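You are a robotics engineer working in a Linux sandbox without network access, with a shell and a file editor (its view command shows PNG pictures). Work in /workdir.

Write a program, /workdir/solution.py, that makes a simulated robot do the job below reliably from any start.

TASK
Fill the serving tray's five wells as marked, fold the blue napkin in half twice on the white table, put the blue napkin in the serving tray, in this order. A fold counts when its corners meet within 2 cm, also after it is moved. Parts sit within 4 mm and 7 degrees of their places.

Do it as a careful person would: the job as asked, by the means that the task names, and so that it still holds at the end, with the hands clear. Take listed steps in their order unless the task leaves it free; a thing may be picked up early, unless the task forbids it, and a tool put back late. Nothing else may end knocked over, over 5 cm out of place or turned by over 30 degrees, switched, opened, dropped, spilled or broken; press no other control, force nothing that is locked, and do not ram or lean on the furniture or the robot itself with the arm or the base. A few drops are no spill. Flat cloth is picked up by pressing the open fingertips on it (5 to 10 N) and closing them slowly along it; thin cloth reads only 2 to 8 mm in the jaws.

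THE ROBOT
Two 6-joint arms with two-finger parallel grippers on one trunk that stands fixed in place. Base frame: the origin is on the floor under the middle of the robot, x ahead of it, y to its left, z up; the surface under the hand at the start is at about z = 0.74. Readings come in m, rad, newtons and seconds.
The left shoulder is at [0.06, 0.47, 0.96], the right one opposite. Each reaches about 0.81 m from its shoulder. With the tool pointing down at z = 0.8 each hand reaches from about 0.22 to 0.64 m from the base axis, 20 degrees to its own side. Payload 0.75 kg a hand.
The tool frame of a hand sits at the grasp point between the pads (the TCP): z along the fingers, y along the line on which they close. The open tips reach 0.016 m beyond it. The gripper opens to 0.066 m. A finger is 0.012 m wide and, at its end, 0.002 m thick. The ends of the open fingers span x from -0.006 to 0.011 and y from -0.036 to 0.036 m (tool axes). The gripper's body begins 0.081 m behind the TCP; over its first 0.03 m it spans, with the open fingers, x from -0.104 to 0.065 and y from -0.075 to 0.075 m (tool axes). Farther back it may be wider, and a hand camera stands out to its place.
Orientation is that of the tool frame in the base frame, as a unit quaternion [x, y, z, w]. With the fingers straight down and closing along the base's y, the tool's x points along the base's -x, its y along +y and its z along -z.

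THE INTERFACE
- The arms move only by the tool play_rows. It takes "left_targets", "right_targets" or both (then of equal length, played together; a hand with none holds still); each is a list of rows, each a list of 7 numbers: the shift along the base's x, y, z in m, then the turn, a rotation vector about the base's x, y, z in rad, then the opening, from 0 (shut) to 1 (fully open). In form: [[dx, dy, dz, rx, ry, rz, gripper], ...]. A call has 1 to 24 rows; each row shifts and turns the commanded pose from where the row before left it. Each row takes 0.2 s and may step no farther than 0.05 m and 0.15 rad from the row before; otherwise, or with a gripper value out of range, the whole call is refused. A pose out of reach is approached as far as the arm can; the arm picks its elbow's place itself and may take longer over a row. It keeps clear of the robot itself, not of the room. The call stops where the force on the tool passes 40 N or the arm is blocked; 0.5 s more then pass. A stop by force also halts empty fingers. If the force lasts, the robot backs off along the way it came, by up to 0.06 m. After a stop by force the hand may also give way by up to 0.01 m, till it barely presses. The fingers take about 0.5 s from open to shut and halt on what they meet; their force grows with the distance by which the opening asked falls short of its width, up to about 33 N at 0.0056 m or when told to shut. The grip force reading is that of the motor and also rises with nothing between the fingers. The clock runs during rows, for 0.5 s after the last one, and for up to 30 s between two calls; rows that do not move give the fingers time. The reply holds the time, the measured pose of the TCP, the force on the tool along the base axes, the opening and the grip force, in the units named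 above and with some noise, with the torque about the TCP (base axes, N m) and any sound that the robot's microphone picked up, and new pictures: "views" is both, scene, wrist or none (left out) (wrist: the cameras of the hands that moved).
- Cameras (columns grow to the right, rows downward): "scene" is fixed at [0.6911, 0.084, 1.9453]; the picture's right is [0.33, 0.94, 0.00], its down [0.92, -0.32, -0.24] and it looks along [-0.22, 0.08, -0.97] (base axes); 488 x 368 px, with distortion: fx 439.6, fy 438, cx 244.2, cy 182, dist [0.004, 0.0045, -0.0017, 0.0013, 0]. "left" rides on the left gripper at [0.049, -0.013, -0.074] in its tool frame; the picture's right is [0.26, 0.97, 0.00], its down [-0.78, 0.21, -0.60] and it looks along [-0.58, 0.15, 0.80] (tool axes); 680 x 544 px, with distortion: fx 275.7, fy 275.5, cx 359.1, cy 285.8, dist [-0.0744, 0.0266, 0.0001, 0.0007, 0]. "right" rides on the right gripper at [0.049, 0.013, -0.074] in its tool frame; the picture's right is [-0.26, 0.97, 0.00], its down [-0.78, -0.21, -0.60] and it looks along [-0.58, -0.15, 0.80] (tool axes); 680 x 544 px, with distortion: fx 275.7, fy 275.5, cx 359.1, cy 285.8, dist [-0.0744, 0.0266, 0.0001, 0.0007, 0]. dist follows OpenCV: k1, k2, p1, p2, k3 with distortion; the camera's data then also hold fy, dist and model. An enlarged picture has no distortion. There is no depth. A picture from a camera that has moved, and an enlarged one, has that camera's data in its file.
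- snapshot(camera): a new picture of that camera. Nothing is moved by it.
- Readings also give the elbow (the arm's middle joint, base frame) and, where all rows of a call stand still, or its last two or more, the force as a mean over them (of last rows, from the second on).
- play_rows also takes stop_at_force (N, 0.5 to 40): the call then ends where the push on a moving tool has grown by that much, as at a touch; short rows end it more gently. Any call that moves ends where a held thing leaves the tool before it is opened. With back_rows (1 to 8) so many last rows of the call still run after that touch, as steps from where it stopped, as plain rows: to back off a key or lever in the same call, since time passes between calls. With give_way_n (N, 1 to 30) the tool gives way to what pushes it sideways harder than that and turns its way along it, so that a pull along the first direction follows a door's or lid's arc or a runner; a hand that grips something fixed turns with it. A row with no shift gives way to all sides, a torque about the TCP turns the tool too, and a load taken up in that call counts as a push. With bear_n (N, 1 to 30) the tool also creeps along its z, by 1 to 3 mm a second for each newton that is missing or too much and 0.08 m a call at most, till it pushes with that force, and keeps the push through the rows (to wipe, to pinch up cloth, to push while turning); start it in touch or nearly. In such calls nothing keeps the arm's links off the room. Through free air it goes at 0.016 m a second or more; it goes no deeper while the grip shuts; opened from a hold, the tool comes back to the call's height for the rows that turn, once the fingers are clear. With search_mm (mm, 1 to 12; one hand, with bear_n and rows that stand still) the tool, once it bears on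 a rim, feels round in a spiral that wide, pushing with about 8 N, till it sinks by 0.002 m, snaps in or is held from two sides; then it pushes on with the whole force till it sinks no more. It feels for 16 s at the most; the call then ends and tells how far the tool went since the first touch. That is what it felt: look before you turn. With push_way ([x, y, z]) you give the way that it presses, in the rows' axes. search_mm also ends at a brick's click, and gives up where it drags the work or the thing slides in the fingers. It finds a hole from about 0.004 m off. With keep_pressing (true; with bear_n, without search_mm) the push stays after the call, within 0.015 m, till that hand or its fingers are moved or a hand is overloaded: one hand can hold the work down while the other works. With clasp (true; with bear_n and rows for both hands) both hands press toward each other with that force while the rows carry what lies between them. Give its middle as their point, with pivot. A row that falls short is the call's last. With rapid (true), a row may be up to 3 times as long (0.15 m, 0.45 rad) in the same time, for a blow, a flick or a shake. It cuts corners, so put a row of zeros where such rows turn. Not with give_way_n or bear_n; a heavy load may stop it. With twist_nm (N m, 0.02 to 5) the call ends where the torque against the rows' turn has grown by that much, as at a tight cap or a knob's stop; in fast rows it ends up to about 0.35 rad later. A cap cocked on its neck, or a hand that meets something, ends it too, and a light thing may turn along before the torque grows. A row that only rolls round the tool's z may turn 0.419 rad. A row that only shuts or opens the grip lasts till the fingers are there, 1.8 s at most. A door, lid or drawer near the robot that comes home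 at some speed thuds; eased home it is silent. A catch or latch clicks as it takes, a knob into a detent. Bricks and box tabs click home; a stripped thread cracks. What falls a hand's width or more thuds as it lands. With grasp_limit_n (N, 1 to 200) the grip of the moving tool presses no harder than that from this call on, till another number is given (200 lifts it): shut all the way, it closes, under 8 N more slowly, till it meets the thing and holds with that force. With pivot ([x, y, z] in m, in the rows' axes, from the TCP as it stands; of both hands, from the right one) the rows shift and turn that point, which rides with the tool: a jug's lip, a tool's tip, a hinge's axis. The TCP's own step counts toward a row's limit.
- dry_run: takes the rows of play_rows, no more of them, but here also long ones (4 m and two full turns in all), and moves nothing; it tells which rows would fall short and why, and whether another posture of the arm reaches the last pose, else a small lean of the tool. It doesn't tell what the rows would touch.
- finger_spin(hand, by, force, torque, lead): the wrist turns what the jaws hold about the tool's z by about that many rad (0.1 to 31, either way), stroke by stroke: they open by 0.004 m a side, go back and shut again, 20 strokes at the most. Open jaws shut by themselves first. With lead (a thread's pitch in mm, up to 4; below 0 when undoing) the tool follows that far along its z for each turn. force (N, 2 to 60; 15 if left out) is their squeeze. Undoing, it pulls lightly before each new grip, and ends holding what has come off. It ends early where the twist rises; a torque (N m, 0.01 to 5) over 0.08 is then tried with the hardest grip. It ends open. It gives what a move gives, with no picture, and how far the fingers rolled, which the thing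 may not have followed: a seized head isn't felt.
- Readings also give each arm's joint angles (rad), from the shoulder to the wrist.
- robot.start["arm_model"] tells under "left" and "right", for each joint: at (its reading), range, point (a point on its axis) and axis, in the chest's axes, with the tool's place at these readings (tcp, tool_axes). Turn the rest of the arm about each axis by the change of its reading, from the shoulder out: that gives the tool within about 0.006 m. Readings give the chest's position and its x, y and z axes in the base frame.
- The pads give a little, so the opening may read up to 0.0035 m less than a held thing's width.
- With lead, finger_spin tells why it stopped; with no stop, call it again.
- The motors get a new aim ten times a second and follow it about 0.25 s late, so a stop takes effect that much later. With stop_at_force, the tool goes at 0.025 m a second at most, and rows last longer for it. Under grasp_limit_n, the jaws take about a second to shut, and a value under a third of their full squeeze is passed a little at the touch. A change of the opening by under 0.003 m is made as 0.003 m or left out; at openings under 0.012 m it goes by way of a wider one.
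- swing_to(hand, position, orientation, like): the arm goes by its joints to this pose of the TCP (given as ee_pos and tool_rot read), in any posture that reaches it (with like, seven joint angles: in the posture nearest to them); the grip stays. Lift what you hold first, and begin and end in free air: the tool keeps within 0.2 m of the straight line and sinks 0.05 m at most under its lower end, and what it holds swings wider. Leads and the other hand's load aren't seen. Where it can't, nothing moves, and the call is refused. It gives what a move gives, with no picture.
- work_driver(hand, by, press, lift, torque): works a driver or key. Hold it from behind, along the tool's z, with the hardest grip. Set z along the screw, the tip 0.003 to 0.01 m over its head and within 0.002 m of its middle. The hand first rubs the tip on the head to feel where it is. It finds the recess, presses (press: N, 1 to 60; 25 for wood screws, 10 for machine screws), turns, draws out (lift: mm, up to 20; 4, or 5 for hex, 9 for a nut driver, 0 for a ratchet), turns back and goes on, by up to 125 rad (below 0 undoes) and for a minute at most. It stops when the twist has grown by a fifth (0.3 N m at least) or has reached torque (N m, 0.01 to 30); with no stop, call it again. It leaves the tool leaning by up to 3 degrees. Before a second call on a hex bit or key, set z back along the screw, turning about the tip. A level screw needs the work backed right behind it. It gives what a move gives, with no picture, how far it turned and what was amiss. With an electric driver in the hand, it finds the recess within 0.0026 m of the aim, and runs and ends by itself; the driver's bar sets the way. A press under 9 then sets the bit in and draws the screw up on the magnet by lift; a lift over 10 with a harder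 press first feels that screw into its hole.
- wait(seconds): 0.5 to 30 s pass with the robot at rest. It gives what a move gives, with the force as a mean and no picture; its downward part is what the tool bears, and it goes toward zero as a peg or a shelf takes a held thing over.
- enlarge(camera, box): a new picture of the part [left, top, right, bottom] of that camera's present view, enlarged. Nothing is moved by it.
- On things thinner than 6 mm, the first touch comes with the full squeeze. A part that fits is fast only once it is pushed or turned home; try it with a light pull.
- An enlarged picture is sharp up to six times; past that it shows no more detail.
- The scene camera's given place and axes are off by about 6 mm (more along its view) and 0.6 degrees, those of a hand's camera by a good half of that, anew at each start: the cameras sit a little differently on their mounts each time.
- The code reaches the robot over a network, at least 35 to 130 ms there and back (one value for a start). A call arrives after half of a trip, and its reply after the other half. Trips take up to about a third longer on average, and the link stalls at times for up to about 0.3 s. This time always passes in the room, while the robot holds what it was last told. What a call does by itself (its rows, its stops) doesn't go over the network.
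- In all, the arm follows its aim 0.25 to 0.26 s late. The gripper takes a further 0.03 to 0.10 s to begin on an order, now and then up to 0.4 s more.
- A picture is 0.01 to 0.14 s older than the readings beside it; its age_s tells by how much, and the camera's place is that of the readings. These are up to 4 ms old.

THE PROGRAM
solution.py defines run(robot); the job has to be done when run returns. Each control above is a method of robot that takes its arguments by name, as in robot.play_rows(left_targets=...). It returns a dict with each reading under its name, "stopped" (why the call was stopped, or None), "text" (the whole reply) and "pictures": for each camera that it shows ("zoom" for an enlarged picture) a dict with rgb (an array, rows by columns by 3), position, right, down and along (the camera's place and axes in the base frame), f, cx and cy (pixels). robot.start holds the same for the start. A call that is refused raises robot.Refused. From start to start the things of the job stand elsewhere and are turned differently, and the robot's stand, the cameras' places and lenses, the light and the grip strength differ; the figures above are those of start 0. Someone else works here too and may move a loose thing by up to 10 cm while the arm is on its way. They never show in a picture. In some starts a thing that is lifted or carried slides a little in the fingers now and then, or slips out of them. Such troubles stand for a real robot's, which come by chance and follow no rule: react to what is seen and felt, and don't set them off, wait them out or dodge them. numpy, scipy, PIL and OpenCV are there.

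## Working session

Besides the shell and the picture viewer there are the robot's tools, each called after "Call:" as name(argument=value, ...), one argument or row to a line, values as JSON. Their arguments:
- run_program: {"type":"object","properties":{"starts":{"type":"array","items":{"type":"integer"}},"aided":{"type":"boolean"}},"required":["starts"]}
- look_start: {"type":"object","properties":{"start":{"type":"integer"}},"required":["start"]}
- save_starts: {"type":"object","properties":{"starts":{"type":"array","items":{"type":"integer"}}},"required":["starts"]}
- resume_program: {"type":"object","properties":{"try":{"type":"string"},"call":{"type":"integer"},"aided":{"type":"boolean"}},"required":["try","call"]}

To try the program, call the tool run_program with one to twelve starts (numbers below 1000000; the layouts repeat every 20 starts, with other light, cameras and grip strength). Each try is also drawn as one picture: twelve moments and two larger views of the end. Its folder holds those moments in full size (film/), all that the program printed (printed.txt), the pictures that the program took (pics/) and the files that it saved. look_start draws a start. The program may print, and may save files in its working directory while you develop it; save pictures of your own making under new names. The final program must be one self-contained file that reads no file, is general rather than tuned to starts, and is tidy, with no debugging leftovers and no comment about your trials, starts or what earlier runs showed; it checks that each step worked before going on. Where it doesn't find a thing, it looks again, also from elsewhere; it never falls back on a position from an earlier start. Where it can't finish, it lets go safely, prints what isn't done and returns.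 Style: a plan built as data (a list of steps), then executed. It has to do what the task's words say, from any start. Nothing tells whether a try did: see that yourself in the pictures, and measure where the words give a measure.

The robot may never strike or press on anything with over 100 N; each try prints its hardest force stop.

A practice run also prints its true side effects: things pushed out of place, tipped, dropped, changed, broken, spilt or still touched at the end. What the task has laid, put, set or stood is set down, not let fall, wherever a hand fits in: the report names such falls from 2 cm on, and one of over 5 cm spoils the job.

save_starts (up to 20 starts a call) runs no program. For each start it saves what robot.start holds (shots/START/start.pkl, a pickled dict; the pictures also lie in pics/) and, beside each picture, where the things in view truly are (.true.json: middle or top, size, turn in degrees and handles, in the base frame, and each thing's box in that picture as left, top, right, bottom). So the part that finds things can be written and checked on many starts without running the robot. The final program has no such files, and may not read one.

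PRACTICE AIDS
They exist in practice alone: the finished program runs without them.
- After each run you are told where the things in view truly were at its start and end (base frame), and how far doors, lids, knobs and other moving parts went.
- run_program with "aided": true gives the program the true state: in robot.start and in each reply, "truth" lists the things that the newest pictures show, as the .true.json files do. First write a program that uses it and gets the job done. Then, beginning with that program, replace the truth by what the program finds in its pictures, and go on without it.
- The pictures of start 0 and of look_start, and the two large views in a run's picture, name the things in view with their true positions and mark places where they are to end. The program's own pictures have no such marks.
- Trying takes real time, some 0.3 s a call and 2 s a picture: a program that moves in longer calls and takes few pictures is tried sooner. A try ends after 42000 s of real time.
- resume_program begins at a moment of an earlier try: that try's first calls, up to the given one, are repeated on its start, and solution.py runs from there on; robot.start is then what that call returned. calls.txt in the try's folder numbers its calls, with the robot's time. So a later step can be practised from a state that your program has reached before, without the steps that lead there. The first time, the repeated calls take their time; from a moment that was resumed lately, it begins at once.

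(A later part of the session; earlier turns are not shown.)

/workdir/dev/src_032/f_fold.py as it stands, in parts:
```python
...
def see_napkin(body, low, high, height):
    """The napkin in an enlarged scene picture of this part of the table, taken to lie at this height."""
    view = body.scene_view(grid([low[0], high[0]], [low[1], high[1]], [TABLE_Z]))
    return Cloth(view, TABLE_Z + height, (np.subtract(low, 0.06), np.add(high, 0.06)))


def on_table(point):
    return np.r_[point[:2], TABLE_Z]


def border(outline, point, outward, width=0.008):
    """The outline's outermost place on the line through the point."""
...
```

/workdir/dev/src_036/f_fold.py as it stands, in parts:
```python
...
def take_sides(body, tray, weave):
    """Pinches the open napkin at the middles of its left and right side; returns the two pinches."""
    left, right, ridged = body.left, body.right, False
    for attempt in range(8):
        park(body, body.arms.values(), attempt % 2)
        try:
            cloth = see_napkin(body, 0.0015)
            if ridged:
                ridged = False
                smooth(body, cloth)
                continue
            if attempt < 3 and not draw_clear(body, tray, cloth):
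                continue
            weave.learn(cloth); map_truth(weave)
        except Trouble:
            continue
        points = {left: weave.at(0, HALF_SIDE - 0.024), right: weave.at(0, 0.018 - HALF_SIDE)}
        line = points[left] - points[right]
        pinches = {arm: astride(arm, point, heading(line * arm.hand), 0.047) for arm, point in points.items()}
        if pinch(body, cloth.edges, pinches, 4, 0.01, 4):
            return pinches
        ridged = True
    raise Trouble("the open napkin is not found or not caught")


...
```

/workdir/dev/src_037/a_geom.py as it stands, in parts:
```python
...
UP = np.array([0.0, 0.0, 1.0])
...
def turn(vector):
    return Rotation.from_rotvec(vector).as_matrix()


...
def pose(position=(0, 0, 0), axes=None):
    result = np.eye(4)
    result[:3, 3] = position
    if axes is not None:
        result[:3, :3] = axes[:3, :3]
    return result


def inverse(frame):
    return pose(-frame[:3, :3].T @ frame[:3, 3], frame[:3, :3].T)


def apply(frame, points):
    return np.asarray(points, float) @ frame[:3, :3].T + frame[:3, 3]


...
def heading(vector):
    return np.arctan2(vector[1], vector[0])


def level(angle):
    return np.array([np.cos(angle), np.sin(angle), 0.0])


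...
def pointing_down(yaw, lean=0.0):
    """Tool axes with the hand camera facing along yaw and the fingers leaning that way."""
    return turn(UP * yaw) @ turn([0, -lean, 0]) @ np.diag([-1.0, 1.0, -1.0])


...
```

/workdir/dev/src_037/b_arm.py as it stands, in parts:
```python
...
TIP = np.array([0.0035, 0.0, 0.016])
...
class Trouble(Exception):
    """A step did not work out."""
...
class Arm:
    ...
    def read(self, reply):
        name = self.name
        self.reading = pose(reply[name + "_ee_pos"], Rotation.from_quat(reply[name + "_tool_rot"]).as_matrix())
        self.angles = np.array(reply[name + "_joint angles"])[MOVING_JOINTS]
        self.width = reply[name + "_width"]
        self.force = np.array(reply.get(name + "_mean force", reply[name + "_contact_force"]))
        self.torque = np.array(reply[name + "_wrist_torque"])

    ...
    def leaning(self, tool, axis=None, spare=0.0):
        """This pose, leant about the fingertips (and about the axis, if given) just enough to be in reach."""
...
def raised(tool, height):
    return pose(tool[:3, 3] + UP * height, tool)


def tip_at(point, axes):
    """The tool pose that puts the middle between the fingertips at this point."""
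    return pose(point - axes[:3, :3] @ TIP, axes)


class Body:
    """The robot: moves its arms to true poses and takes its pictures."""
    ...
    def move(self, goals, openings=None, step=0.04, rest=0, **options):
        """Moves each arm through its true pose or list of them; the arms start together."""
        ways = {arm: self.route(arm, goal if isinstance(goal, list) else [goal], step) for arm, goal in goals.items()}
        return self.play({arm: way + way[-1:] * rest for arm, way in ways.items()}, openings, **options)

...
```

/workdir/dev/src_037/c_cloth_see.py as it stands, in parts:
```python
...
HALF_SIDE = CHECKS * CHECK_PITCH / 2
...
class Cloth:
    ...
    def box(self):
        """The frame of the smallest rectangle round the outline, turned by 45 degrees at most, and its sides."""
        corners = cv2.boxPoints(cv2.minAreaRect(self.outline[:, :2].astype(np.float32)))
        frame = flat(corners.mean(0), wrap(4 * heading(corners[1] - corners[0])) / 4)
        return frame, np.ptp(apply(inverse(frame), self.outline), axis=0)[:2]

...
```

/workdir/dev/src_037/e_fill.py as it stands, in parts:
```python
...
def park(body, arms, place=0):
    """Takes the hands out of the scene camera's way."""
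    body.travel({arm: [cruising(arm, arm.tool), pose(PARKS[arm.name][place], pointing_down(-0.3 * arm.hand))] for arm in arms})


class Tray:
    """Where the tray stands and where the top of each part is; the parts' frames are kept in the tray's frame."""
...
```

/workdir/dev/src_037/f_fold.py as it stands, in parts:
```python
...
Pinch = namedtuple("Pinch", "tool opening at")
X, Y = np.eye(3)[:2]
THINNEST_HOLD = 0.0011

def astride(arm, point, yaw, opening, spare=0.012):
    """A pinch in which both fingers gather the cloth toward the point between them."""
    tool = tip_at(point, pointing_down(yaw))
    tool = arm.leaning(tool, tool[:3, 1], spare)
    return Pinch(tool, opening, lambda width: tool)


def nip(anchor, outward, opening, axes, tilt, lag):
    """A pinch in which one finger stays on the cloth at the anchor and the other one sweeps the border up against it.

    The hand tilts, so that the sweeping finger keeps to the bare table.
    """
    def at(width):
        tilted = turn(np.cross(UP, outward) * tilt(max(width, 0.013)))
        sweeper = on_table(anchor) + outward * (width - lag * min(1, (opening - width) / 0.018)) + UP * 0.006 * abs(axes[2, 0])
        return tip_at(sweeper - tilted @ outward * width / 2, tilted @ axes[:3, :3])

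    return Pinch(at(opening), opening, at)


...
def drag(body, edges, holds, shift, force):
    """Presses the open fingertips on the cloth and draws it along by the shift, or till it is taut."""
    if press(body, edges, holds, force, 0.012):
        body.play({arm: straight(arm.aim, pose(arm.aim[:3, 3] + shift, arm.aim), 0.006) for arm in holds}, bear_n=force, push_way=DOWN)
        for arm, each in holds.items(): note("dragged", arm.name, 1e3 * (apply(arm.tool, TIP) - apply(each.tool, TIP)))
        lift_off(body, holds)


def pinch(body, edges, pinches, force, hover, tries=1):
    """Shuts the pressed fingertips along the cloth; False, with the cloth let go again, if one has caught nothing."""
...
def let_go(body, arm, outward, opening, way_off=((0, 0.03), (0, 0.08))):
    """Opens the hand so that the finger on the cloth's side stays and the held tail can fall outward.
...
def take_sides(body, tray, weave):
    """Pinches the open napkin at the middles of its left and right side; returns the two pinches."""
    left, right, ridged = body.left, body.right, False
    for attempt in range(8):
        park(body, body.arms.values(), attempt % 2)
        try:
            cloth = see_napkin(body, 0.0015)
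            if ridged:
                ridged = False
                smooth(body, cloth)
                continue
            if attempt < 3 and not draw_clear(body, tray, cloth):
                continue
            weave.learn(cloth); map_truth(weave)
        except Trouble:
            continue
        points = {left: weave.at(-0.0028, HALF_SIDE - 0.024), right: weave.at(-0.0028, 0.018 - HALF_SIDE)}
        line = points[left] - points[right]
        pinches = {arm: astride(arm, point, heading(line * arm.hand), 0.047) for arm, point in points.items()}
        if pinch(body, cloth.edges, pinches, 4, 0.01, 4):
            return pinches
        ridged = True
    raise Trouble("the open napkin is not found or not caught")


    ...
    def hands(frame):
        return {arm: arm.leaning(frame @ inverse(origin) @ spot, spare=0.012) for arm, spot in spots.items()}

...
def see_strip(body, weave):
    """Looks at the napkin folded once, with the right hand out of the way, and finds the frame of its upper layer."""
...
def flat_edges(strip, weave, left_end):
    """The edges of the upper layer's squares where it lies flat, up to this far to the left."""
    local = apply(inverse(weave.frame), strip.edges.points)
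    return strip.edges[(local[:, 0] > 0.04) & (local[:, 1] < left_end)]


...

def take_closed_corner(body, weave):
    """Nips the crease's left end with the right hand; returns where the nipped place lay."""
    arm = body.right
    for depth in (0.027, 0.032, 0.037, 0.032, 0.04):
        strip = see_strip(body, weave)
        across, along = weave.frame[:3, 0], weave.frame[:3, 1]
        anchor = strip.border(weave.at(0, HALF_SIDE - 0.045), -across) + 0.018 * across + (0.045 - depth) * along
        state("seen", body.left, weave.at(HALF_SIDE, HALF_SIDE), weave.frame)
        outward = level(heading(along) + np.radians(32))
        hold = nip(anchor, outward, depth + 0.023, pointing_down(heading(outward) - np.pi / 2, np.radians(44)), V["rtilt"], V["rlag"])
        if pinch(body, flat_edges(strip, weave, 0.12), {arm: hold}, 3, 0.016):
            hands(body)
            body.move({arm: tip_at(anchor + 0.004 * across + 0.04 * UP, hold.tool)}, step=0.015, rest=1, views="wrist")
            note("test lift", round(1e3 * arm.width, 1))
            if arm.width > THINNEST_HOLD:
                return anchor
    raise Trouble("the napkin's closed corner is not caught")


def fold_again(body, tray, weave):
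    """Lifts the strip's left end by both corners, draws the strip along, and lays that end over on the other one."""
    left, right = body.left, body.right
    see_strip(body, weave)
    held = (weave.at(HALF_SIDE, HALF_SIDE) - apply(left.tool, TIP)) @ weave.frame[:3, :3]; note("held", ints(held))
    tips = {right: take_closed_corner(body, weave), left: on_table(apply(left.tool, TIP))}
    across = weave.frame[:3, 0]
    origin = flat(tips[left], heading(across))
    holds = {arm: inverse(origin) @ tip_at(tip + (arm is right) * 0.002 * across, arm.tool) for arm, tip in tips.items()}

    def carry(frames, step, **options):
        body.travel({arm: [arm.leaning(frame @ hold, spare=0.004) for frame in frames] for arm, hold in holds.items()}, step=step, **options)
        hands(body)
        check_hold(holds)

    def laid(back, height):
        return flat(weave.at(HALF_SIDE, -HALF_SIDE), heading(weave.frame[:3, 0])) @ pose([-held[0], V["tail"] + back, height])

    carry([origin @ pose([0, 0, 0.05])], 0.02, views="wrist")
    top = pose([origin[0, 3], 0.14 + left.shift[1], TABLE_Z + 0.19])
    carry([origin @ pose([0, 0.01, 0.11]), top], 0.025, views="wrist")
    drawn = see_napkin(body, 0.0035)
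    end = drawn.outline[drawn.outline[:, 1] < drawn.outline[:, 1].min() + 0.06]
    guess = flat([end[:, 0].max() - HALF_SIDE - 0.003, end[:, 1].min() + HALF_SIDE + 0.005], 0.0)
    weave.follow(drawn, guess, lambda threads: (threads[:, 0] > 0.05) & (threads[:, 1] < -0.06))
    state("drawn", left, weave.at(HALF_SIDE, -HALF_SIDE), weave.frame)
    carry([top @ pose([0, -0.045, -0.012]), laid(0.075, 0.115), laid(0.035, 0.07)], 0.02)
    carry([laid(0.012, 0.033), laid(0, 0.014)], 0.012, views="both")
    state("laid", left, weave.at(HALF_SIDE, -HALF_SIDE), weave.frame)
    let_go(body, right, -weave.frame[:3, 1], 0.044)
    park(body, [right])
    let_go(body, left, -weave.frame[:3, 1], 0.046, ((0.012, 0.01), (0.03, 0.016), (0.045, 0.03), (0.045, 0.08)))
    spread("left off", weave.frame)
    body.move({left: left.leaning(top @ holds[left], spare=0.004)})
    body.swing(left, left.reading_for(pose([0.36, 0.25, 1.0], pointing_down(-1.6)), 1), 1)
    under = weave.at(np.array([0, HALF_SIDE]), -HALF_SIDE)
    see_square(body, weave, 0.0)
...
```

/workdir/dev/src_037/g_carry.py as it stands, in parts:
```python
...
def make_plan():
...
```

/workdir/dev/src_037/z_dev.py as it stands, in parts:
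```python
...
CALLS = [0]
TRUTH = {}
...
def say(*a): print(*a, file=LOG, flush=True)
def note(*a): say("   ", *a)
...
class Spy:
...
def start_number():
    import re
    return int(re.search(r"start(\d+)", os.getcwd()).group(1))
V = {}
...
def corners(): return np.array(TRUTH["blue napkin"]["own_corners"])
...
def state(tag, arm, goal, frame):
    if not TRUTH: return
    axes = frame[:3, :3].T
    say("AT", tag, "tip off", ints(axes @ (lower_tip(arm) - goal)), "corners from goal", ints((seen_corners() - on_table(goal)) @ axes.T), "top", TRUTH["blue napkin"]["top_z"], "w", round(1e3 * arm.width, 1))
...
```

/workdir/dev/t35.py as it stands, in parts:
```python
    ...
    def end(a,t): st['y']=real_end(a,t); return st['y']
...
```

```bash
cd /workdir && python3 - <<'EOF'
import re
p='src/f_fold.py'; s=open(p).read()
s=s.replace("weave.at(-0.0028, HALF_SIDE - 0.024)","weave.at(0, HALF_SIDE - 0.024)").replace("weave.at(-0.0028, 0.018 - HALF_SIDE)","weave.at(0, 0.018 - HALF_SIDE)")
old=s[s.index("    def at(width):\n        tilted"):s.index("    return Pinch(at(opening), opening, at)")]
new='''    tilted = turn(np.cross(UP, outward) * tilt)

    def at(width):
        sweeper = on_table(anchor) + outward * (width - lag * min(1, (opening - width) / 0.018)) + UP * 0.006 * abs(axes[2, 0])
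        return tip_at(sweeper - tilted @ outward * width / 2, tilted @ axes[:3, :3])

'''
s=s.replace(old,new)
old=s[s.index("def take_closed_corner"):s.index("def fold_again")]
new='''def take_closed_corner(body, weave):
    """Nips the crease's left end with the right hand; returns where the nipped place lay, and how far from the end."""
    arm = body.right
    for depth in (0.027, 0.032, 0.029, 0.036, 0.032, 0.04):
        strip = see_strip(body, weave)
        across, along = weave.frame[:3, 0], weave.frame[:3, 1]
        anchor = strip.border(weave.at(0, HALF_SIDE - 0.045), -across) + 0.018 * across + (0.045 - depth) * along
        state("seen", body.left, weave.at(HALF_SIDE, HALF_SIDE), weave.frame)
        outward = level(heading(along) + np.radians(32))
        hold = nip(anchor, outward, depth + 0.023, pointing_down(heading(outward) - np.pi / 2, np.radians(44)), V["rtilt"], V["rlag"])
        if pinch(body, flat_edges(strip, weave, 0.12), {arm: hold}, 3, 0.016):
            hands(body)
            body.move({arm: tip_at(anchor + 0.004 * across + 0.04 * UP, hold.tool)}, step=0.015, rest=1, views="wrist")
            note("test lift", round(1e3 * arm.width, 1))
            if arm.width > THINNEST_HOLD + 0.0003:
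                return anchor, depth
            body.move({arm: tip_at(anchor + 0.01 * UP, hold.tool)}, step=0.015)
            let_go(body, arm, outward, 0.04)
    raise Trouble("the napkin's closed corner is not caught")


'''
s=s.replace(old,new)
s=s.replace('''    tips = {right: take_closed_corner(body, weave), left: on_table(apply(left.tool, TIP))}
''','''    anchor, depth = take_closed_corner(body, weave)
    tips = {right: anchor, left: on_table(apply(left.tool, TIP))}
''')
s=s.replace('''    carry([top @ pose([0, -0.045, -0.012]), laid(0.075, 0.115), laid(0.035, 0.07)], 0.02)
    carry([laid(0.012, 0.033), laid(0, 0.014)], 0.012, views="both")
''','''    holds[right][1, 3] += depth - V["rtail"] - apply(inverse(origin), anchor)[1]
    carry([laid(height - 0.014 + V["behind"], height) for height in (0.156, 0.07)], 0.02, views="wrist")
    state("half", left, weave.at(HALF_SIDE, -HALF_SIDE), weave.frame)
    carry([laid(0.008 + V["behind"], 0.022), laid(0, 0.014)], 0.012, views="both")
''')
s=s.replace("THINNEST_HOLD = 0.0011","THINNEST_HOLD = 0.0009")
open(p,'w').write(s)
EOF
cat > dev/e20.py <<'EOF'
STARTS = [0, 1, 3, 4, 6, 7, 9, 10, 14, 17, 18, 19]
def trial(robot):
    s = start_number(); body = Body(Spy(robot)); k = STARTS.index(s % 20); tray = Tray()
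    V.update({"tail": 0.038, "rtail": 0.025, "rtilt": np.radians(2), "rlag": (0.0, 0.004)[k // 3 % 2], "behind": (0.0, 0.012, -0.010)[k % 3],
              "tilt": np.radians(9), "lag": 0.005, "more": 0.012})
    say("VARIANT", V)
    for step in make_plan():
        if step.action is fill_well: continue
        say("STEP", step.what, CALLS[0])
        if step.action is lay_in_tray and "runs" in os.getcwd(): break
        step.action(body, tray, *step.things)
    else: return
    L, R = body.left, body.right
    def rel(axes):
        c = corners(); return 1e3 * ((c - c[1:3].mean(0)) @ axes)[:, :2]
    for n in range(2):
        for look in range(2):
            park(body, [L, R]); square = see_napkin(body, 0.007); frame, sides = square.box(); ahead = frame[:3, 1]
            spine = square.border(frame[:3, 3], ahead, 0.03); c0 = rel(frame[:3, :3])
            if look or spine[1] < 0.085: break
            drag(body, square.edges, {R: astride(R, spine - 0.13 * ahead, heading(ahead), 0.062)}, -0.09 * ahead, 8)
        anchor = spine - 0.04 * ahead
        hold = nip(anchor, ahead, 0.058, astride(L, anchor, heading(ahead) - np.pi / 2, 0).tool, V["tilt"], V["lag"])
        ok = pinch(body, square.edges[(square.edges.points - anchor) @ ahead < -0.01], {L: hold}, 4, 0.022)
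        w0 = L.width; c1 = rel(frame[:3, :3])
        if not ok: say("TRIAL MISSED", (c1 - c0).round().astype(int).tolist()); continue
        tip = on_table(apply(L.tool, TIP)); axes = pointing_down(heading(ahead) - np.pi / 2)
        at = lambda y, z: L.leaning(tip_at(tip + y * ahead + z * UP, axes), spare=0.008)
        body.move({L: [raised(L.tool, 0.02), at(0.01, 0.045), at(0.03, 0.07)]}, step=0.02, rest=1, views="wrist"); w1 = L.width; c2 = rel(frame[:3, :3])
        body.move({L: [at(0.045, 0.04), at(0.06, 0.012)]}, step=0.02, rest=1)
        let_go(body, L, ahead, 0.04); c3 = rel(frame[:3, :3])
        say("TRIAL w", round(1e3 * w0, 1), round(1e3 * w1, 1), "was", c0[[0, 3]].round().astype(int).tolist(), *[(c - c0)[[0, 3]].round().astype(int).tolist() for c in (c1, c2, c3)], "top", TRUTH["blue napkin"]["top_z"], "call", CALLS[0])
    say("DONE")
EOF
dev/build.sh dev/e20.py && sed -i 's/S.make_plan=lambda:\[S.Step(.survey.,lambda b,t:t.survey(b),())\]+real_plan()\[6:\]/&/' dev/t35.py && python3 dev/t35.py dev/e20.py 1,7 q 2>&1 | cut -c1-200 | tail -30
```

```text
built
===== 1
    draw clear 0.0
    left_y 0.045
    hands 66 [-119, -9, -7] [-109.  -39.  -21.] [-69.  27.  92.]
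    hands 56 [-118, 0, 7] [-113.  -40.  -14.] [-66.  27.  89.]
    hands 62 [-118, -4, -2] [-127.  -54.   -2.] [-36.  51.  53.]
    hands 50 [-115, 10, 5] [-121.  -41.   -1.] [-73.  25.  96.]
    hands 60 [-117, 4, -11] [-123.  -38.    5.] [-109.   23.  132.]
FOLD2 misses closed, open [[0, 1], [1, 1]]
    room 38 [35, 49, 62, 62, 62, 62, 62, 62, 62, 62, 62, 62, 62, 62, 62, 62, 62, 62, 62, 62, 62, 62, 62, 62, 62, 62, 62, 62, 62, 62, 58, 48, 38, 28, 18]
FINAL seated 5 margins [51, 24] [49, 24] sides [182, 182]
===== 7
    draw clear 0.0
    left_y 0.04
    hands 66 [-119, -8, -7] [-109.  -39.  -20.] [-70.  26.  94.]
    hands 56 [-118, 0, 7] [-114.  -40.  -13.] [-68.  27.  91.]
    hands 61 [-118, -4, -2] [-127.  -54.   -2.] [-36.  51.  53.]
    hands 50 [-115, 10, 5] [-121.  -41.   -1.] [-73.  25.  96.]
    hands 60 [-117, 4, -11] [-123.  -38.    5.] [-108.   23.  131.]
FOLD2 misses closed, open [[0, 1], [1, 1]]
    room 43 [35, 50, 62, 62, 62, 62, 62, 62, 70, 79, 87, 96, 104, 104, 112, 112, 112, 112, 112, 112, 112, 103, 95, 86, 78, 69, 62, 62, 62, 62, 62, 62, 60, 49, 39, 28, 18]
53 125.9 [('l', [440, 513, 762], [-6, 26, 113, 0, 40, -9])] room 6
FINAL seated 5 margins [85, 25] [15, 23] sides [182, 182]
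```

Call:
run_program(
  starts=[0,1,3,4,6,7,9,10,14,17,18,19],
  aided=true,
)

```text
start 0: the program ran to its end; ended at 212 s after 104 calls; force stops 0; side effects: none; picture: runs/038_start0/film.png
truly, at the start (base frame, m): serving tray middle [0.568, 0.34, 0.756], turned 86.0 degrees; juice glass middle [0.585, 0.424, 0.786], turned 86.0 degrees; green dip pot middle [0.676, 0.372, 0.769], turned 86.0 degrees; yellow butter pot middle [0.668, 0.272, 0.767], turned 86.0 degrees; white salt shaker middle [0.571, 0.245, 0.773], turned 86.0 degrees; black pepper shaker middle [0.578, 0.329, 0.773], turned 86.0 degrees; blue napkin middle [0.445, -0.02, 0.74], its own corners [[0.261, 0.169, 0.741], [0.259, -0.194, 0.741], [0.62, -0.203, 0.741], [0.622, 0.161, 0.741]], 100% lying open; white table top [0.52, 0.13, 0.74], turned -90.0 degrees; serving tray top [0.61, 0.337, 0.746], turned 86.0 degrees
truly, at the end (base frame, m): serving tray middle [0.568, 0.34, 0.756], turned 86.0 degrees; juice glass middle [0.585, 0.424, 0.786], turned 86.0 degrees; green dip pot middle [0.676, 0.372, 0.769], turned 86.0 degrees; yellow butter pot middle [0.668, 0.272, 0.767], turned 86.0 degrees; white salt shaker middle [0.571, 0.245, 0.773], turned 86.0 degrees; black pepper shaker middle [0.578, 0.329, 0.773], turned 86.0 degrees; blue napkin middle [0.436, 0.004, 0.744], its own corners [[0.535, -0.076, 0.741], [0.53, -0.07, 0.741], [0.528, -0.072, 0.741], [0.524, -0.076, 0.742]], 25% lying open; white table top [0.52, 0.13, 0.74], turned -90.0 degrees; serving tray top [0.61, 0.337, 0.746], turned 86.0 degrees; yellow screw cap middle [0.28, -0.493, 0.757], turned 0.0 degrees; blue screw cap middle [0.28, -0.558, 0.757], turned 0.0 degrees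; red screw cap middle [0.28, -0.428, 0.757], turned 0.0 degrees; white dripper middle [0.355, -0.501, 0.76], turned 0.0 degrees; white dripper middle [0.355, -0.549, 0.76], turned 0.0 degrees; white dripper middle [0.355, -0.453, 0.76], turned 0.0 degrees; green screw cap middle [0.28, -0.623, 0.757], turned 0.0 degrees

start 1: the program ran to its end; ended at 185 s after 90 calls; force stops 0; side effects: none; picture: runs/038_start1/film.png
truly, at the start (base frame, m): serving tray middle [0.503, 0.396, 0.756], turned -98.0 degrees; juice glass middle [0.481, 0.313, 0.786], turned -98.0 degrees; green dip pot middle [0.393, 0.371, 0.769], turned -98.0 degrees; yellow butter pot middle [0.407, 0.47, 0.767], turned -98.0 degrees; white salt shaker middle [0.506, 0.492, 0.773], turned -98.0 degrees; black pepper shaker middle [0.494, 0.407, 0.773], turned -98.0 degrees; blue napkin middle [0.485, -0.081, 0.74], its own corners [[0.329, 0.131, 0.741], [0.28, -0.227, 0.741], [0.633, -0.286, 0.741], [0.685, 0.074, 0.741]], 100% lying open; white table top [0.52, 0.13, 0.74], turned -90.0 degrees; serving tray top [0.462, 0.402, 0.746], turned -98.0 degrees
truly, at the end (base frame, m): serving tray middle [0.503, 0.396, 0.756], turned -98.0 degrees; juice glass middle [0.481, 0.313, 0.786], turned -98.0 degrees; green dip pot middle [0.393, 0.371, 0.769], turned -98.0 degrees; yellow butter pot middle [0.407, 0.47, 0.767], turned -98.0 degrees; white salt shaker middle [0.506, 0.492, 0.773], turned -98.0 degrees; black pepper shaker middle [0.494, 0.407, 0.773], turned -98.0 degrees; blue napkin middle [0.445, -0.009, 0.743], its own corners [[0.552, -0.063, 0.741], [0.535, -0.093, 0.741], [0.536, -0.098, 0.742], [0.533, -0.082, 0.743]], 29% lying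 open; white table top [0.52, 0.13, 0.74], turned -90.0 degrees; serving tray top [0.462, 0.402, 0.746], turned -98.0 degrees; yellow screw cap middle [0.28, -0.493, 0.757], turned 0.0 degrees; blue screw cap middle [0.28, -0.558, 0.757], turned 0.0 degrees; red screw cap middle [0.28, -0.428, 0.757], turned 0.0 degrees; white dripper middle [0.355, -0.501, 0.76], turned 0.0 degrees; white dripper middle [0.355, -0.549, 0.76], turned 0.0 degrees; white dripper middle [0.355, -0.453, 0.76], turned 0.0 degrees; green screw cap middle [0.28, -0.623, 0.757], turned 0.0 degrees

start 3: the program ran to its end; ended at 198 s after 98 calls; force stops 0; side effects: none; picture: runs/038_start3/film.png
truly, at the start (base frame, m): serving tray middle [0.558, 0.372, 0.756], turned -77.0 degrees; juice glass middle [0.567, 0.287, 0.786], turned -77.0 degrees; green dip pot middle [0.464, 0.31, 0.769], turned -77.0 degrees; yellow butter pot middle [0.442, 0.408, 0.767], turned -77.0 degrees; white salt shaker middle [0.527, 0.463, 0.773], turned -77.0 degrees; black pepper shaker middle [0.546, 0.38, 0.773], turned -77.0 degrees; blue napkin middle [0.495, -0.02, 0.74], its own corners [[0.311, 0.169, 0.741], [0.309, -0.194, 0.741], [0.67, -0.203, 0.741], [0.672, 0.161, 0.741]], 100% lying open; white table top [0.57, 0.13, 0.74], turned -90.0 degrees; serving tray top [0.517, 0.363, 0.746], turned -77.0 degrees
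truly, at the end (base frame, m): serving tray middle [0.558, 0.372, 0.756], turned -77.0 degrees; juice glass middle [0.567, 0.287, 0.786], turned -77.0 degrees; green dip pot middle [0.464, 0.31, 0.769], turned -77.0 degrees; yellow butter pot middle [0.442, 0.408, 0.767], turned -77.0 degrees; white salt shaker middle [0.527, 0.463, 0.773], turned -77.0 degrees; black pepper shaker middle [0.546, 0.38, 0.773], turned -77.0 degrees; blue napkin middle [0.433, 0.012, 0.744], its own corners [[0.52, -0.074, 0.741], [0.512, -0.082, 0.741], [0.51, -0.084, 0.741], [0.504, -0.081, 0.742]], 26% lying open; white table top [0.57, 0.13, 0.74], turned -90.0 degrees; serving tray top [0.517, 0.363, 0.746], turned -77.0 degrees; yellow screw cap middle [0.33, -0.493, 0.757], turned 0.0 degrees; red screw cap middle [0.33, -0.428, 0.757], turned 0.0 degrees; blue screw cap middle [0.33, -0.558, 0.757], turned 0.0 degrees; white dripper middle [0.405, -0.501, 0.76], turned 0.0 degrees; green screw cap middle [0.33, -0.623, 0.757], turned 0.0 degrees; white dripper middle [0.405, -0.453, 0.76], turned 0.0 degrees; white dripper middle [0.405, -0.549, 0.76], turned 0.0 degrees

start 4: the program ran to its end; ended at 204 s after 101 calls; force stops 0; side effects: none; picture: runs/038_start4/film.png
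truly, at the start (base frame, m): serving tray middle [0.465, 0.354, 0.756], turned -94.0 degrees; juice glass middle [0.45, 0.27, 0.786], turned -94.0 degrees; green dip pot middle [0.358, 0.321, 0.769], turned -94.0 degrees; yellow butter pot middle [0.364, 0.421, 0.767], turned -94.0 degrees; white salt shaker middle [0.461, 0.45, 0.773], turned -94.0 degrees; black pepper shaker middle [0.456, 0.365, 0.773], turned -94.0 degrees; blue napkin middle [0.477, -0.009, 0.74], its own corners [[0.269, 0.152, 0.741], [0.318, -0.206, 0.741], [0.675, -0.165, 0.741], [0.626, 0.194, 0.741]], 100% lying open; white table top [0.57, 0.13, 0.74], turned -90.0 degrees; serving tray top [0.424, 0.357, 0.746], turned -94.0 degrees
truly, at the end (base frame, m): serving tray middle [0.465, 0.354, 0.756], turned -94.0 degrees; juice glass middle [0.45, 0.27, 0.786], turned -94.0 degrees; green dip pot middle [0.358, 0.321, 0.769], turned -94.0 degrees; yellow butter pot middle [0.364, 0.421, 0.767], turned -94.0 degrees; white salt shaker middle [0.461, 0.45, 0.773], turned -94.0 degrees; black pepper shaker middle [0.456, 0.365, 0.773], turned -94.0 degrees; blue napkin middle [0.411, 0.018, 0.743], its own corners [[0.509, -0.047, 0.742], [0.503, -0.066, 0.741], [0.502, -0.071, 0.741], [0.493, -0.057, 0.743]], 27% lying open; white table top [0.57, 0.13, 0.74], turned -90.0 degrees; serving tray top [0.424, 0.357, 0.746], turned -94.0 degrees; yellow screw cap middle [0.33, -0.493, 0.757], turned 0.0 degrees; blue screw cap middle [0.33, -0.558, 0.757], turned 0.0 degrees; red screw cap middle [0.33, -0.428, 0.757], turned 0.0 degrees; green screw cap middle [0.33, -0.623, 0.757], turned 0.0 degrees; white dripper middle [0.405, -0.501, 0.76], turned 0.0 degrees; white dripper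 middle [0.405, -0.549, 0.76], turned 0.0 degrees; white dripper middle [0.405, -0.453, 0.76], turned 0.0 degrees

start 6: the program ran to its end; ended at 226 s after 115 calls; force stops 0; side effects: none; picture: runs/038_start6/film.png
truly, at the start (base frame, m): serving tray middle [0.495, 0.377, 0.756], turned -93.0 degrees; juice glass middle [0.481, 0.293, 0.786], turned -93.0 degrees; green dip pot middle [0.388, 0.342, 0.769], turned -93.0 degrees; yellow butter pot middle [0.392, 0.442, 0.767], turned -93.0 degrees; white salt shaker middle [0.489, 0.472, 0.773], turned -93.0 degrees; black pepper shaker middle [0.485, 0.387, 0.773], turned -93.0 degrees; blue napkin middle [0.468, 0.057, 0.741], its own corners [[0.271, 0.231, 0.741], [0.298, -0.131, 0.741], [0.656, -0.11, 0.741], [0.628, 0.22, 0.777]], 100% lying open; white table top [0.52, 0.18, 0.74], turned -90.0 degrees; serving tray top [0.453, 0.379, 0.746], turned -93.0 degrees; red screw cap middle [0.28, -0.378, 0.757], turned 0.0 degrees
truly, at the end (base frame, m): serving tray middle [0.495, 0.377, 0.756], turned -93.0 degrees; juice glass middle [0.481, 0.293, 0.786], turned -93.0 degrees; green dip pot middle [0.388, 0.342, 0.769], turned -93.0 degrees; yellow butter pot middle [0.392, 0.442, 0.767], turned -93.0 degrees; white salt shaker middle [0.489, 0.472, 0.773], turned -93.0 degrees; black pepper shaker middle [0.485, 0.387, 0.773], turned -93.0 degrees; blue napkin middle [0.41, 0.001, 0.743], its own corners [[0.523, -0.032, 0.742], [0.524, -0.053, 0.741], [0.525, -0.058, 0.741], [0.51, -0.05, 0.743]], 28% lying open; white table top [0.52, 0.18, 0.74], turned -90.0 degrees; serving tray top [0.453, 0.379, 0.746], turned -93.0 degrees; blue screw cap middle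 [0.28, -0.508, 0.757], turned 0.0 degrees; green screw cap middle [0.28, -0.573, 0.757], turned 0.0 degrees; yellow screw cap middle [0.28, -0.443, 0.757], turned 0.0 degrees; white dripper middle [0.355, -0.499, 0.76], turned 0.0 degrees; white dripper middle [0.355, -0.547, 0.76], turned 0.0 degrees; white dripper middle [0.355, -0.451, 0.76], turned 0.0 degrees; dripper stand middle [0.355, -0.475, 0.748], turned -90.0 degrees

start 7: the program ran to its end; ended at 207 s after 98 calls; force stops 0; side effects: none; picture: runs/038_start7/film.png
truly, at the start (base frame, m): serving tray middle [0.461, 0.385, 0.756], turned 177.0 degrees; juice glass middle [0.377, 0.399, 0.786], turned 177.0 degrees; green dip pot middle [0.427, 0.492, 0.769], turned 177.0 degrees; yellow butter pot middle [0.526, 0.487, 0.767], turned 177.0 degrees; white salt shaker middle [0.557, 0.39, 0.773], turned 177.0 degrees; black pepper shaker middle [0.472, 0.394, 0.773], turned 177.0 degrees; blue napkin middle [0.481, -0.078, 0.74], its own corners [[0.306, 0.119, 0.741], [0.288, -0.244, 0.741], [0.647, -0.268, 0.741], [0.665, 0.094, 0.741]], 100% lying open; white table top [0.57, 0.13, 0.74], turned -90.0 degrees; serving tray top [0.463, 0.426, 0.746], turned 177.0 degrees
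truly, at the end (base frame, m): serving tray middle [0.461, 0.385, 0.756], turned 177.0 degrees; juice glass middle [0.377, 0.399, 0.786], turned 177.0 degrees; green dip pot middle [0.427, 0.492, 0.769], turned 177.0 degrees; yellow butter pot middle [0.526, 0.487, 0.767], turned 177.0 degrees; white salt shaker middle [0.557, 0.39, 0.773], turned 177.0 degrees; black pepper shaker middle [0.472, 0.394, 0.773], turned 177.0 degrees; blue napkin middle [0.419, 0.013, 0.745], its own corners [[0.49, -0.084, 0.742], [0.488, -0.088, 0.741], [0.486, -0.091, 0.741], [0.481, -0.085, 0.742]], 25% lying open; white table top [0.57, 0.13, 0.74], turned -90.0 degrees; yellow screw cap middle [0.33, -0.493, 0.757], turned 0.0 degrees; blue screw cap middle [0.33, -0.558, 0.757], turned 0.0 degrees; red screw cap middle [0.33, -0.428, 0.757], turned 0.0 degrees; green screw cap middle [0.33, -0.623, 0.757], turned 0.0 degrees; white dripper middle [0.405, -0.501, 0.76], turned 0.0 degrees; white dripper middle [0.405, -0.453, 0.76], turned 0.0 degrees; white dripper middle [0.405, -0.549, 0.76], turned 0.0 degrees; dripper stand middle [0.405, -0.525, 0.748], turned -90.0 degrees

start 9: the program ran to its end; ended at 193 s after 96 calls; force stops 0; side effects: none; picture: runs/038_start9/film.png
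truly, at the start (base frame, m): serving tray middle [0.446, 0.347, 0.756], turned -91.0 degrees; juice glass middle [0.434, 0.262, 0.786], turned -91.0 degrees; green dip pot middle [0.34, 0.309, 0.769], turned -91.0 degrees; yellow butter pot middle [0.342, 0.409, 0.767], turned -91.0 degrees; white salt shaker middle [0.438, 0.442, 0.773], turned -91.0 degrees; black pepper shaker middle [0.436, 0.357, 0.773], turned -91.0 degrees; blue napkin middle [0.462, -0.107, 0.74], its own corners [[0.293, 0.095, 0.741], [0.264, -0.267, 0.741], [0.623, -0.302, 0.741], [0.651, 0.06, 0.741]], 100% lying open; white table top [0.52, 0.08, 0.74], turned -90.0 degrees; serving tray top [0.405, 0.348, 0.746], turned -91.0 degrees
truly, at the end (base frame, m): serving tray middle [0.446, 0.347, 0.756], turned -91.0 degrees; juice glass middle [0.434, 0.262, 0.786], turned -91.0 degrees; green dip pot middle [0.34, 0.309, 0.769], turned -91.0 degrees; yellow butter pot middle [0.342, 0.409, 0.767], turned -91.0 degrees; white salt shaker middle [0.438, 0.442, 0.773], turned -91.0 degrees; black pepper shaker middle [0.436, 0.357, 0.773], turned -91.0 degrees; blue napkin middle [0.413, 0.004, 0.744], its own corners [[0.511, -0.07, 0.742], [0.506, -0.077, 0.741], [0.506, -0.078, 0.742], [0.497, -0.073, 0.743]], 26% lying open; white table top [0.52, 0.08, 0.74], turned -90.0 degrees; serving tray top [0.405, 0.348, 0.746], turned -91.0 degrees; red screw cap middle [0.28, -0.478, 0.757], turned 0.0 degrees; yellow screw cap middle [0.28, -0.543, 0.757], turned 0.0 degrees; white dripper middle [0.355, -0.503, 0.76], turned 0.0 degrees; blue screw cap middle [0.28, -0.608, 0.757], turned 0.0 degrees; white dripper middle [0.355, -0.551, 0.76], turned 0.0 degrees; white dripper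 middle [0.355, -0.599, 0.76], turned 0.0 degrees; dripper stand middle [0.355, -0.575, 0.748], turned -90.0 degrees

start 10: the program ran to its end; ended at 202 s after 98 calls; force stops 0; side effects: none; picture: runs/038_start10/film.png
truly, at the start (base frame, m): serving tray middle [0.608, 0.373, 0.756], turned -12.0 degrees; juice glass middle [0.69, 0.347, 0.786], turned -12.0 degrees; green dip pot middle [0.627, 0.263, 0.769], turned -12.0 degrees; yellow butter pot middle [0.529, 0.283, 0.767], turned -12.0 degrees; white salt shaker middle [0.513, 0.383, 0.773], turned -12.0 degrees; black pepper shaker middle [0.597, 0.366, 0.773], turned -12.0 degrees; blue napkin middle [0.506, -0.069, 0.74], its own corners [[0.336, 0.132, 0.741], [0.309, -0.229, 0.741], [0.667, -0.263, 0.741], [0.695, 0.099, 0.741]], 100% lying open; white table top [0.57, 0.13, 0.74], turned -90.0 degrees; serving tray top [0.6, 0.333, 0.746], turned -12.0 degrees
truly, at the end (base frame, m): serving tray middle [0.608, 0.373, 0.756], turned -12.0 degrees; juice glass middle [0.69, 0.347, 0.786], turned -12.0 degrees; green dip pot middle [0.627, 0.263, 0.769], turned -12.0 degrees; yellow butter pot middle [0.529, 0.283, 0.767], turned -12.0 degrees; white salt shaker middle [0.513, 0.383, 0.773], turned -12.0 degrees; black pepper shaker middle [0.597, 0.366, 0.773], turned -12.0 degrees; blue napkin middle [0.419, -0.007, 0.744], its own corners [[0.51, -0.082, 0.742], [0.507, -0.1, 0.741], [0.506, -0.102, 0.741], [0.498, -0.085, 0.743]], 27% lying open; white table top [0.57, 0.13, 0.74], turned -90.0 degrees; serving tray top [0.6, 0.333, 0.746], turned -12.0 degrees; yellow screw cap middle [0.33, -0.493, 0.757], turned 0.0 degrees; blue screw cap middle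 [0.33, -0.558, 0.757], turned 0.0 degrees; red screw cap middle [0.33, -0.428, 0.757], turned 0.0 degrees; white dripper middle [0.405, -0.501, 0.76], turned 0.0 degrees; green screw cap middle [0.33, -0.623, 0.757], turned 0.0 degrees; white dripper middle [0.405, -0.453, 0.76], turned 0.0 degrees; white dripper middle [0.405, -0.549, 0.76], turned 0.0 degrees

start 14: the program ran to its end; ended at 187 s after 90 calls; force stops 0; side effects: none; picture: runs/038_start14/film.png
truly, at the start (base frame, m): serving tray middle [0.528, 0.38, 0.756], turned -174.0 degrees; juice glass middle [0.442, 0.38, 0.786], turned -174.0 degrees; green dip pot middle [0.476, 0.48, 0.769], turned -174.0 degrees; yellow butter pot middle [0.576, 0.491, 0.767], turned -174.0 degrees; white salt shaker middle [0.621, 0.4, 0.773], turned -174.0 degrees; black pepper shaker middle [0.537, 0.391, 0.773], turned -174.0 degrees; blue napkin middle [0.434, -0.046, 0.74], its own corners [[0.232, 0.123, 0.741], [0.268, -0.239, 0.741], [0.627, -0.209, 0.741], [0.59, 0.152, 0.741]], 100% lying open; white table top [0.52, 0.13, 0.74], turned -90.0 degrees; serving tray top [0.523, 0.421, 0.746], turned -174.0 degrees
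truly, at the end (base frame, m): serving tray middle [0.528, 0.38, 0.756], turned -174.0 degrees; juice glass middle [0.442, 0.38, 0.786], turned -174.0 degrees; green dip pot middle [0.476, 0.48, 0.769], turned -174.0 degrees; yellow butter pot middle [0.576, 0.491, 0.767], turned -174.0 degrees; white salt shaker middle [0.621, 0.4, 0.773], turned -174.0 degrees; black pepper shaker middle [0.537, 0.391, 0.773], turned -174.0 degrees; blue napkin middle [0.417, 0.016, 0.744], its own corners [[0.498, -0.074, 0.741], [0.49, -0.082, 0.741], [0.489, -0.085, 0.741], [0.482, -0.082, 0.742]], 27% lying open; white table top [0.52, 0.13, 0.74], turned -90.0 degrees; serving tray top [0.523, 0.421, 0.746], turned -174.0 degrees; yellow screw cap middle [0.28, -0.493, 0.757], turned 0.0 degrees; red screw cap middle [0.28, -0.428, 0.757], turned 0.0 degrees; blue screw cap middle [0.28, -0.558, 0.757], turned 0.0 degrees; white dripper middle [0.355, -0.501, 0.76], turned 0.0 degrees; white dripper middle [0.355, -0.453, 0.76], turned 0.0 degrees; white dripper middle [0.355, -0.549, 0.76], turned 0.0 degrees; green screw cap middle [0.28, -0.623, 0.757], turned 0.0 degrees

start 17: the program ran to its end; ended at 218 s after 106 calls; force stops 0; side effects: none; picture: runs/038_start17/film.png
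truly, at the start (base frame, m): serving tray middle [0.561, 0.351, 0.756], turned 78.0 degrees; juice glass middle [0.588, 0.432, 0.786], turned 78.0 degrees; green dip pot middle [0.672, 0.369, 0.769], turned 78.0 degrees; yellow butter pot middle [0.652, 0.271, 0.767], turned 78.0 degrees; white salt shaker middle [0.552, 0.256, 0.773], turned 78.0 degrees; black pepper shaker middle [0.569, 0.339, 0.773], turned 78.0 degrees; blue napkin middle [0.495, -0.02, 0.74], its own corners [[0.311, 0.169, 0.741], [0.309, -0.194, 0.741], [0.67, -0.203, 0.741], [0.672, 0.161, 0.741]], 100% lying open; white table top [0.57, 0.13, 0.74], turned -90.0 degrees; serving tray top [0.602, 0.343, 0.746], turned 78.0 degrees
truly, at the end (base frame, m): serving tray middle [0.561, 0.351, 0.756], turned 78.0 degrees; juice glass middle [0.588, 0.432, 0.786], turned 78.0 degrees; green dip pot middle [0.672, 0.369, 0.769], turned 78.0 degrees; yellow butter pot middle [0.652, 0.271, 0.767], turned 78.0 degrees; white salt shaker middle [0.552, 0.256, 0.773], turned 78.0 degrees; black pepper shaker middle [0.569, 0.339, 0.773], turned 78.0 degrees; blue napkin middle [0.419, 0.002, 0.744], its own corners [[0.509, -0.089, 0.742], [0.506, -0.08, 0.741], [0.502, -0.085, 0.742], [0.498, -0.088, 0.742]], 25% lying open; white table top [0.57, 0.13, 0.74], turned -90.0 degrees; serving tray top [0.602, 0.343, 0.746], turned 78.0 degrees; yellow screw cap middle [0.33, -0.493, 0.757], turned 0.0 degrees; blue screw cap middle [0.33, -0.558, 0.757], turned 0.0 degrees; red screw cap middle [0.33, -0.428, 0.757], turned 0.0 degrees; green screw cap middle [0.33, -0.623, 0.757], turned 0.0 degrees; white dripper middle [0.405, -0.501, 0.76], turned 0.0 degrees; white dripper middle [0.405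, -0.549, 0.76], turned 0.0 degrees; dripper stand middle [0.405, -0.525, 0.748], turned -90.0 degrees

start 18: the program ran to its end; ended at 202 s after 101 calls; force stops 0; side effects: none; picture: runs/038_start18/film.png
truly, at the start (base frame, m): serving tray middle [0.462, 0.382, 0.756], turned -13.0 degrees; juice glass middle [0.543, 0.354, 0.786], turned -13.0 degrees; green dip pot middle [0.478, 0.271, 0.769], turned -13.0 degrees; yellow butter pot middle [0.381, 0.293, 0.767], turned -13.0 degrees; white salt shaker middle [0.367, 0.393, 0.773], turned -13.0 degrees; black pepper shaker middle [0.45, 0.374, 0.773], turned -13.0 degrees; blue napkin middle [0.491, -0.081, 0.74], its own corners [[0.293, 0.093, 0.741], [0.32, -0.269, 0.741], [0.679, -0.249, 0.741], [0.652, 0.113, 0.741]], 100% lying open; white table top [0.57, 0.13, 0.74], turned -90.0 degrees; serving tray top [0.453, 0.342, 0.746], turned -13.0 degrees
truly, at the end (base frame, m): serving tray middle [0.462, 0.382, 0.756], turned -13.0 degrees; juice glass middle [0.543, 0.354, 0.786], turned -13.0 degrees; green dip pot middle [0.478, 0.271, 0.769], turned -13.0 degrees; yellow butter pot middle [0.381, 0.293, 0.767], turned -13.0 degrees; white salt shaker middle [0.367, 0.393, 0.773], turned -13.0 degrees; black pepper shaker middle [0.45, 0.374, 0.773], turned -13.0 degrees; blue napkin middle [0.418, 0.023, 0.745], its own corners [[0.467, -0.089, 0.741], [0.459, -0.093, 0.741], [0.456, -0.094, 0.741], [0.448, -0.088, 0.742]], 26% lying open; white table top [0.57, 0.13, 0.74], turned -90.0 degrees; serving tray top [0.453, 0.342, 0.746], turned -13.0 degrees; yellow screw cap middle [0.33, -0.493, 0.757], turned 0.0 degrees; blue screw cap middle [0.33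, -0.558, 0.757], turned 0.0 degrees; red screw cap middle [0.33, -0.428, 0.757], turned 0.0 degrees; green screw cap middle [0.33, -0.623, 0.757], turned 0.0 degrees; white dripper middle [0.405, -0.501, 0.76], turned 0.0 degrees; white dripper middle [0.405, -0.549, 0.76], turned 0.0 degrees; dripper stand middle [0.405, -0.525, 0.748], turned -90.0 degrees

start 19: the program ran to its end; ended at 184 s after 90 calls; force stops 0; side effects: none; picture: runs/038_start19/film.png
truly, at the start (base frame, m): serving tray middle [0.567, 0.369, 0.756], turned 71.0 degrees; juice glass middle [0.604, 0.446, 0.786], turned 71.0 degrees; green dip pot middle [0.679, 0.372, 0.769], turned 71.0 degrees; yellow butter pot middle [0.646, 0.278, 0.767], turned 71.0 degrees; white salt shaker middle [0.545, 0.276, 0.773], turned 71.0 degrees; black pepper shaker middle [0.573, 0.356, 0.773], turned 71.0 degrees; blue napkin middle [0.527, -0.059, 0.74], its own corners [[0.355, 0.141, 0.741], [0.331, -0.221, 0.741], [0.69, -0.252, 0.741], [0.714, 0.11, 0.741]], 100% lying open; white table top [0.57, 0.13, 0.74], turned -90.0 degrees; serving tray top [0.606, 0.356, 0.746], turned 71.0 degrees
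truly, at the end (base frame, m): serving tray middle [0.567, 0.369, 0.756], turned 71.0 degrees; juice glass middle [0.604, 0.446, 0.786], turned 71.0 degrees; green dip pot middle [0.679, 0.372, 0.769], turned 71.0 degrees; yellow butter pot middle [0.646, 0.278, 0.767], turned 71.0 degrees; white salt shaker middle [0.545, 0.276, 0.773], turned 71.0 degrees; black pepper shaker middle [0.573, 0.356, 0.773], turned 71.0 degrees; blue napkin middle [0.417, 0.003, 0.744], its own corners [[0.528, -0.039, 0.742], [0.529, -0.052, 0.741], [0.53, -0.057, 0.742], [0.516, -0.047, 0.743]], 28% lying open; white table top [0.57, 0.13, 0.74], turned -90.0 degrees; serving tray top [0.606, 0.356, 0.746], turned 71.0 degrees; yellow screw cap middle [0.33, -0.493, 0.757], turned 0.0 degrees; blue screw cap middle [0.33, -0.558, 0.757], turned 0.0 degrees; red screw cap middle [0.33, -0.428, 0.757], turned 0.0 degrees; green screw cap middle [0.33, -0.623, 0.757], turned 0.0 degrees; white dripper middle [0.405, -0.501, 0.76], turned 0.0 degrees; white dripper middle [0.405, -0.549, 0.76], turned 0.0 degrees; dripper stand middle [0.405, -0.525, 0.748], turned -90.0 degrees
```

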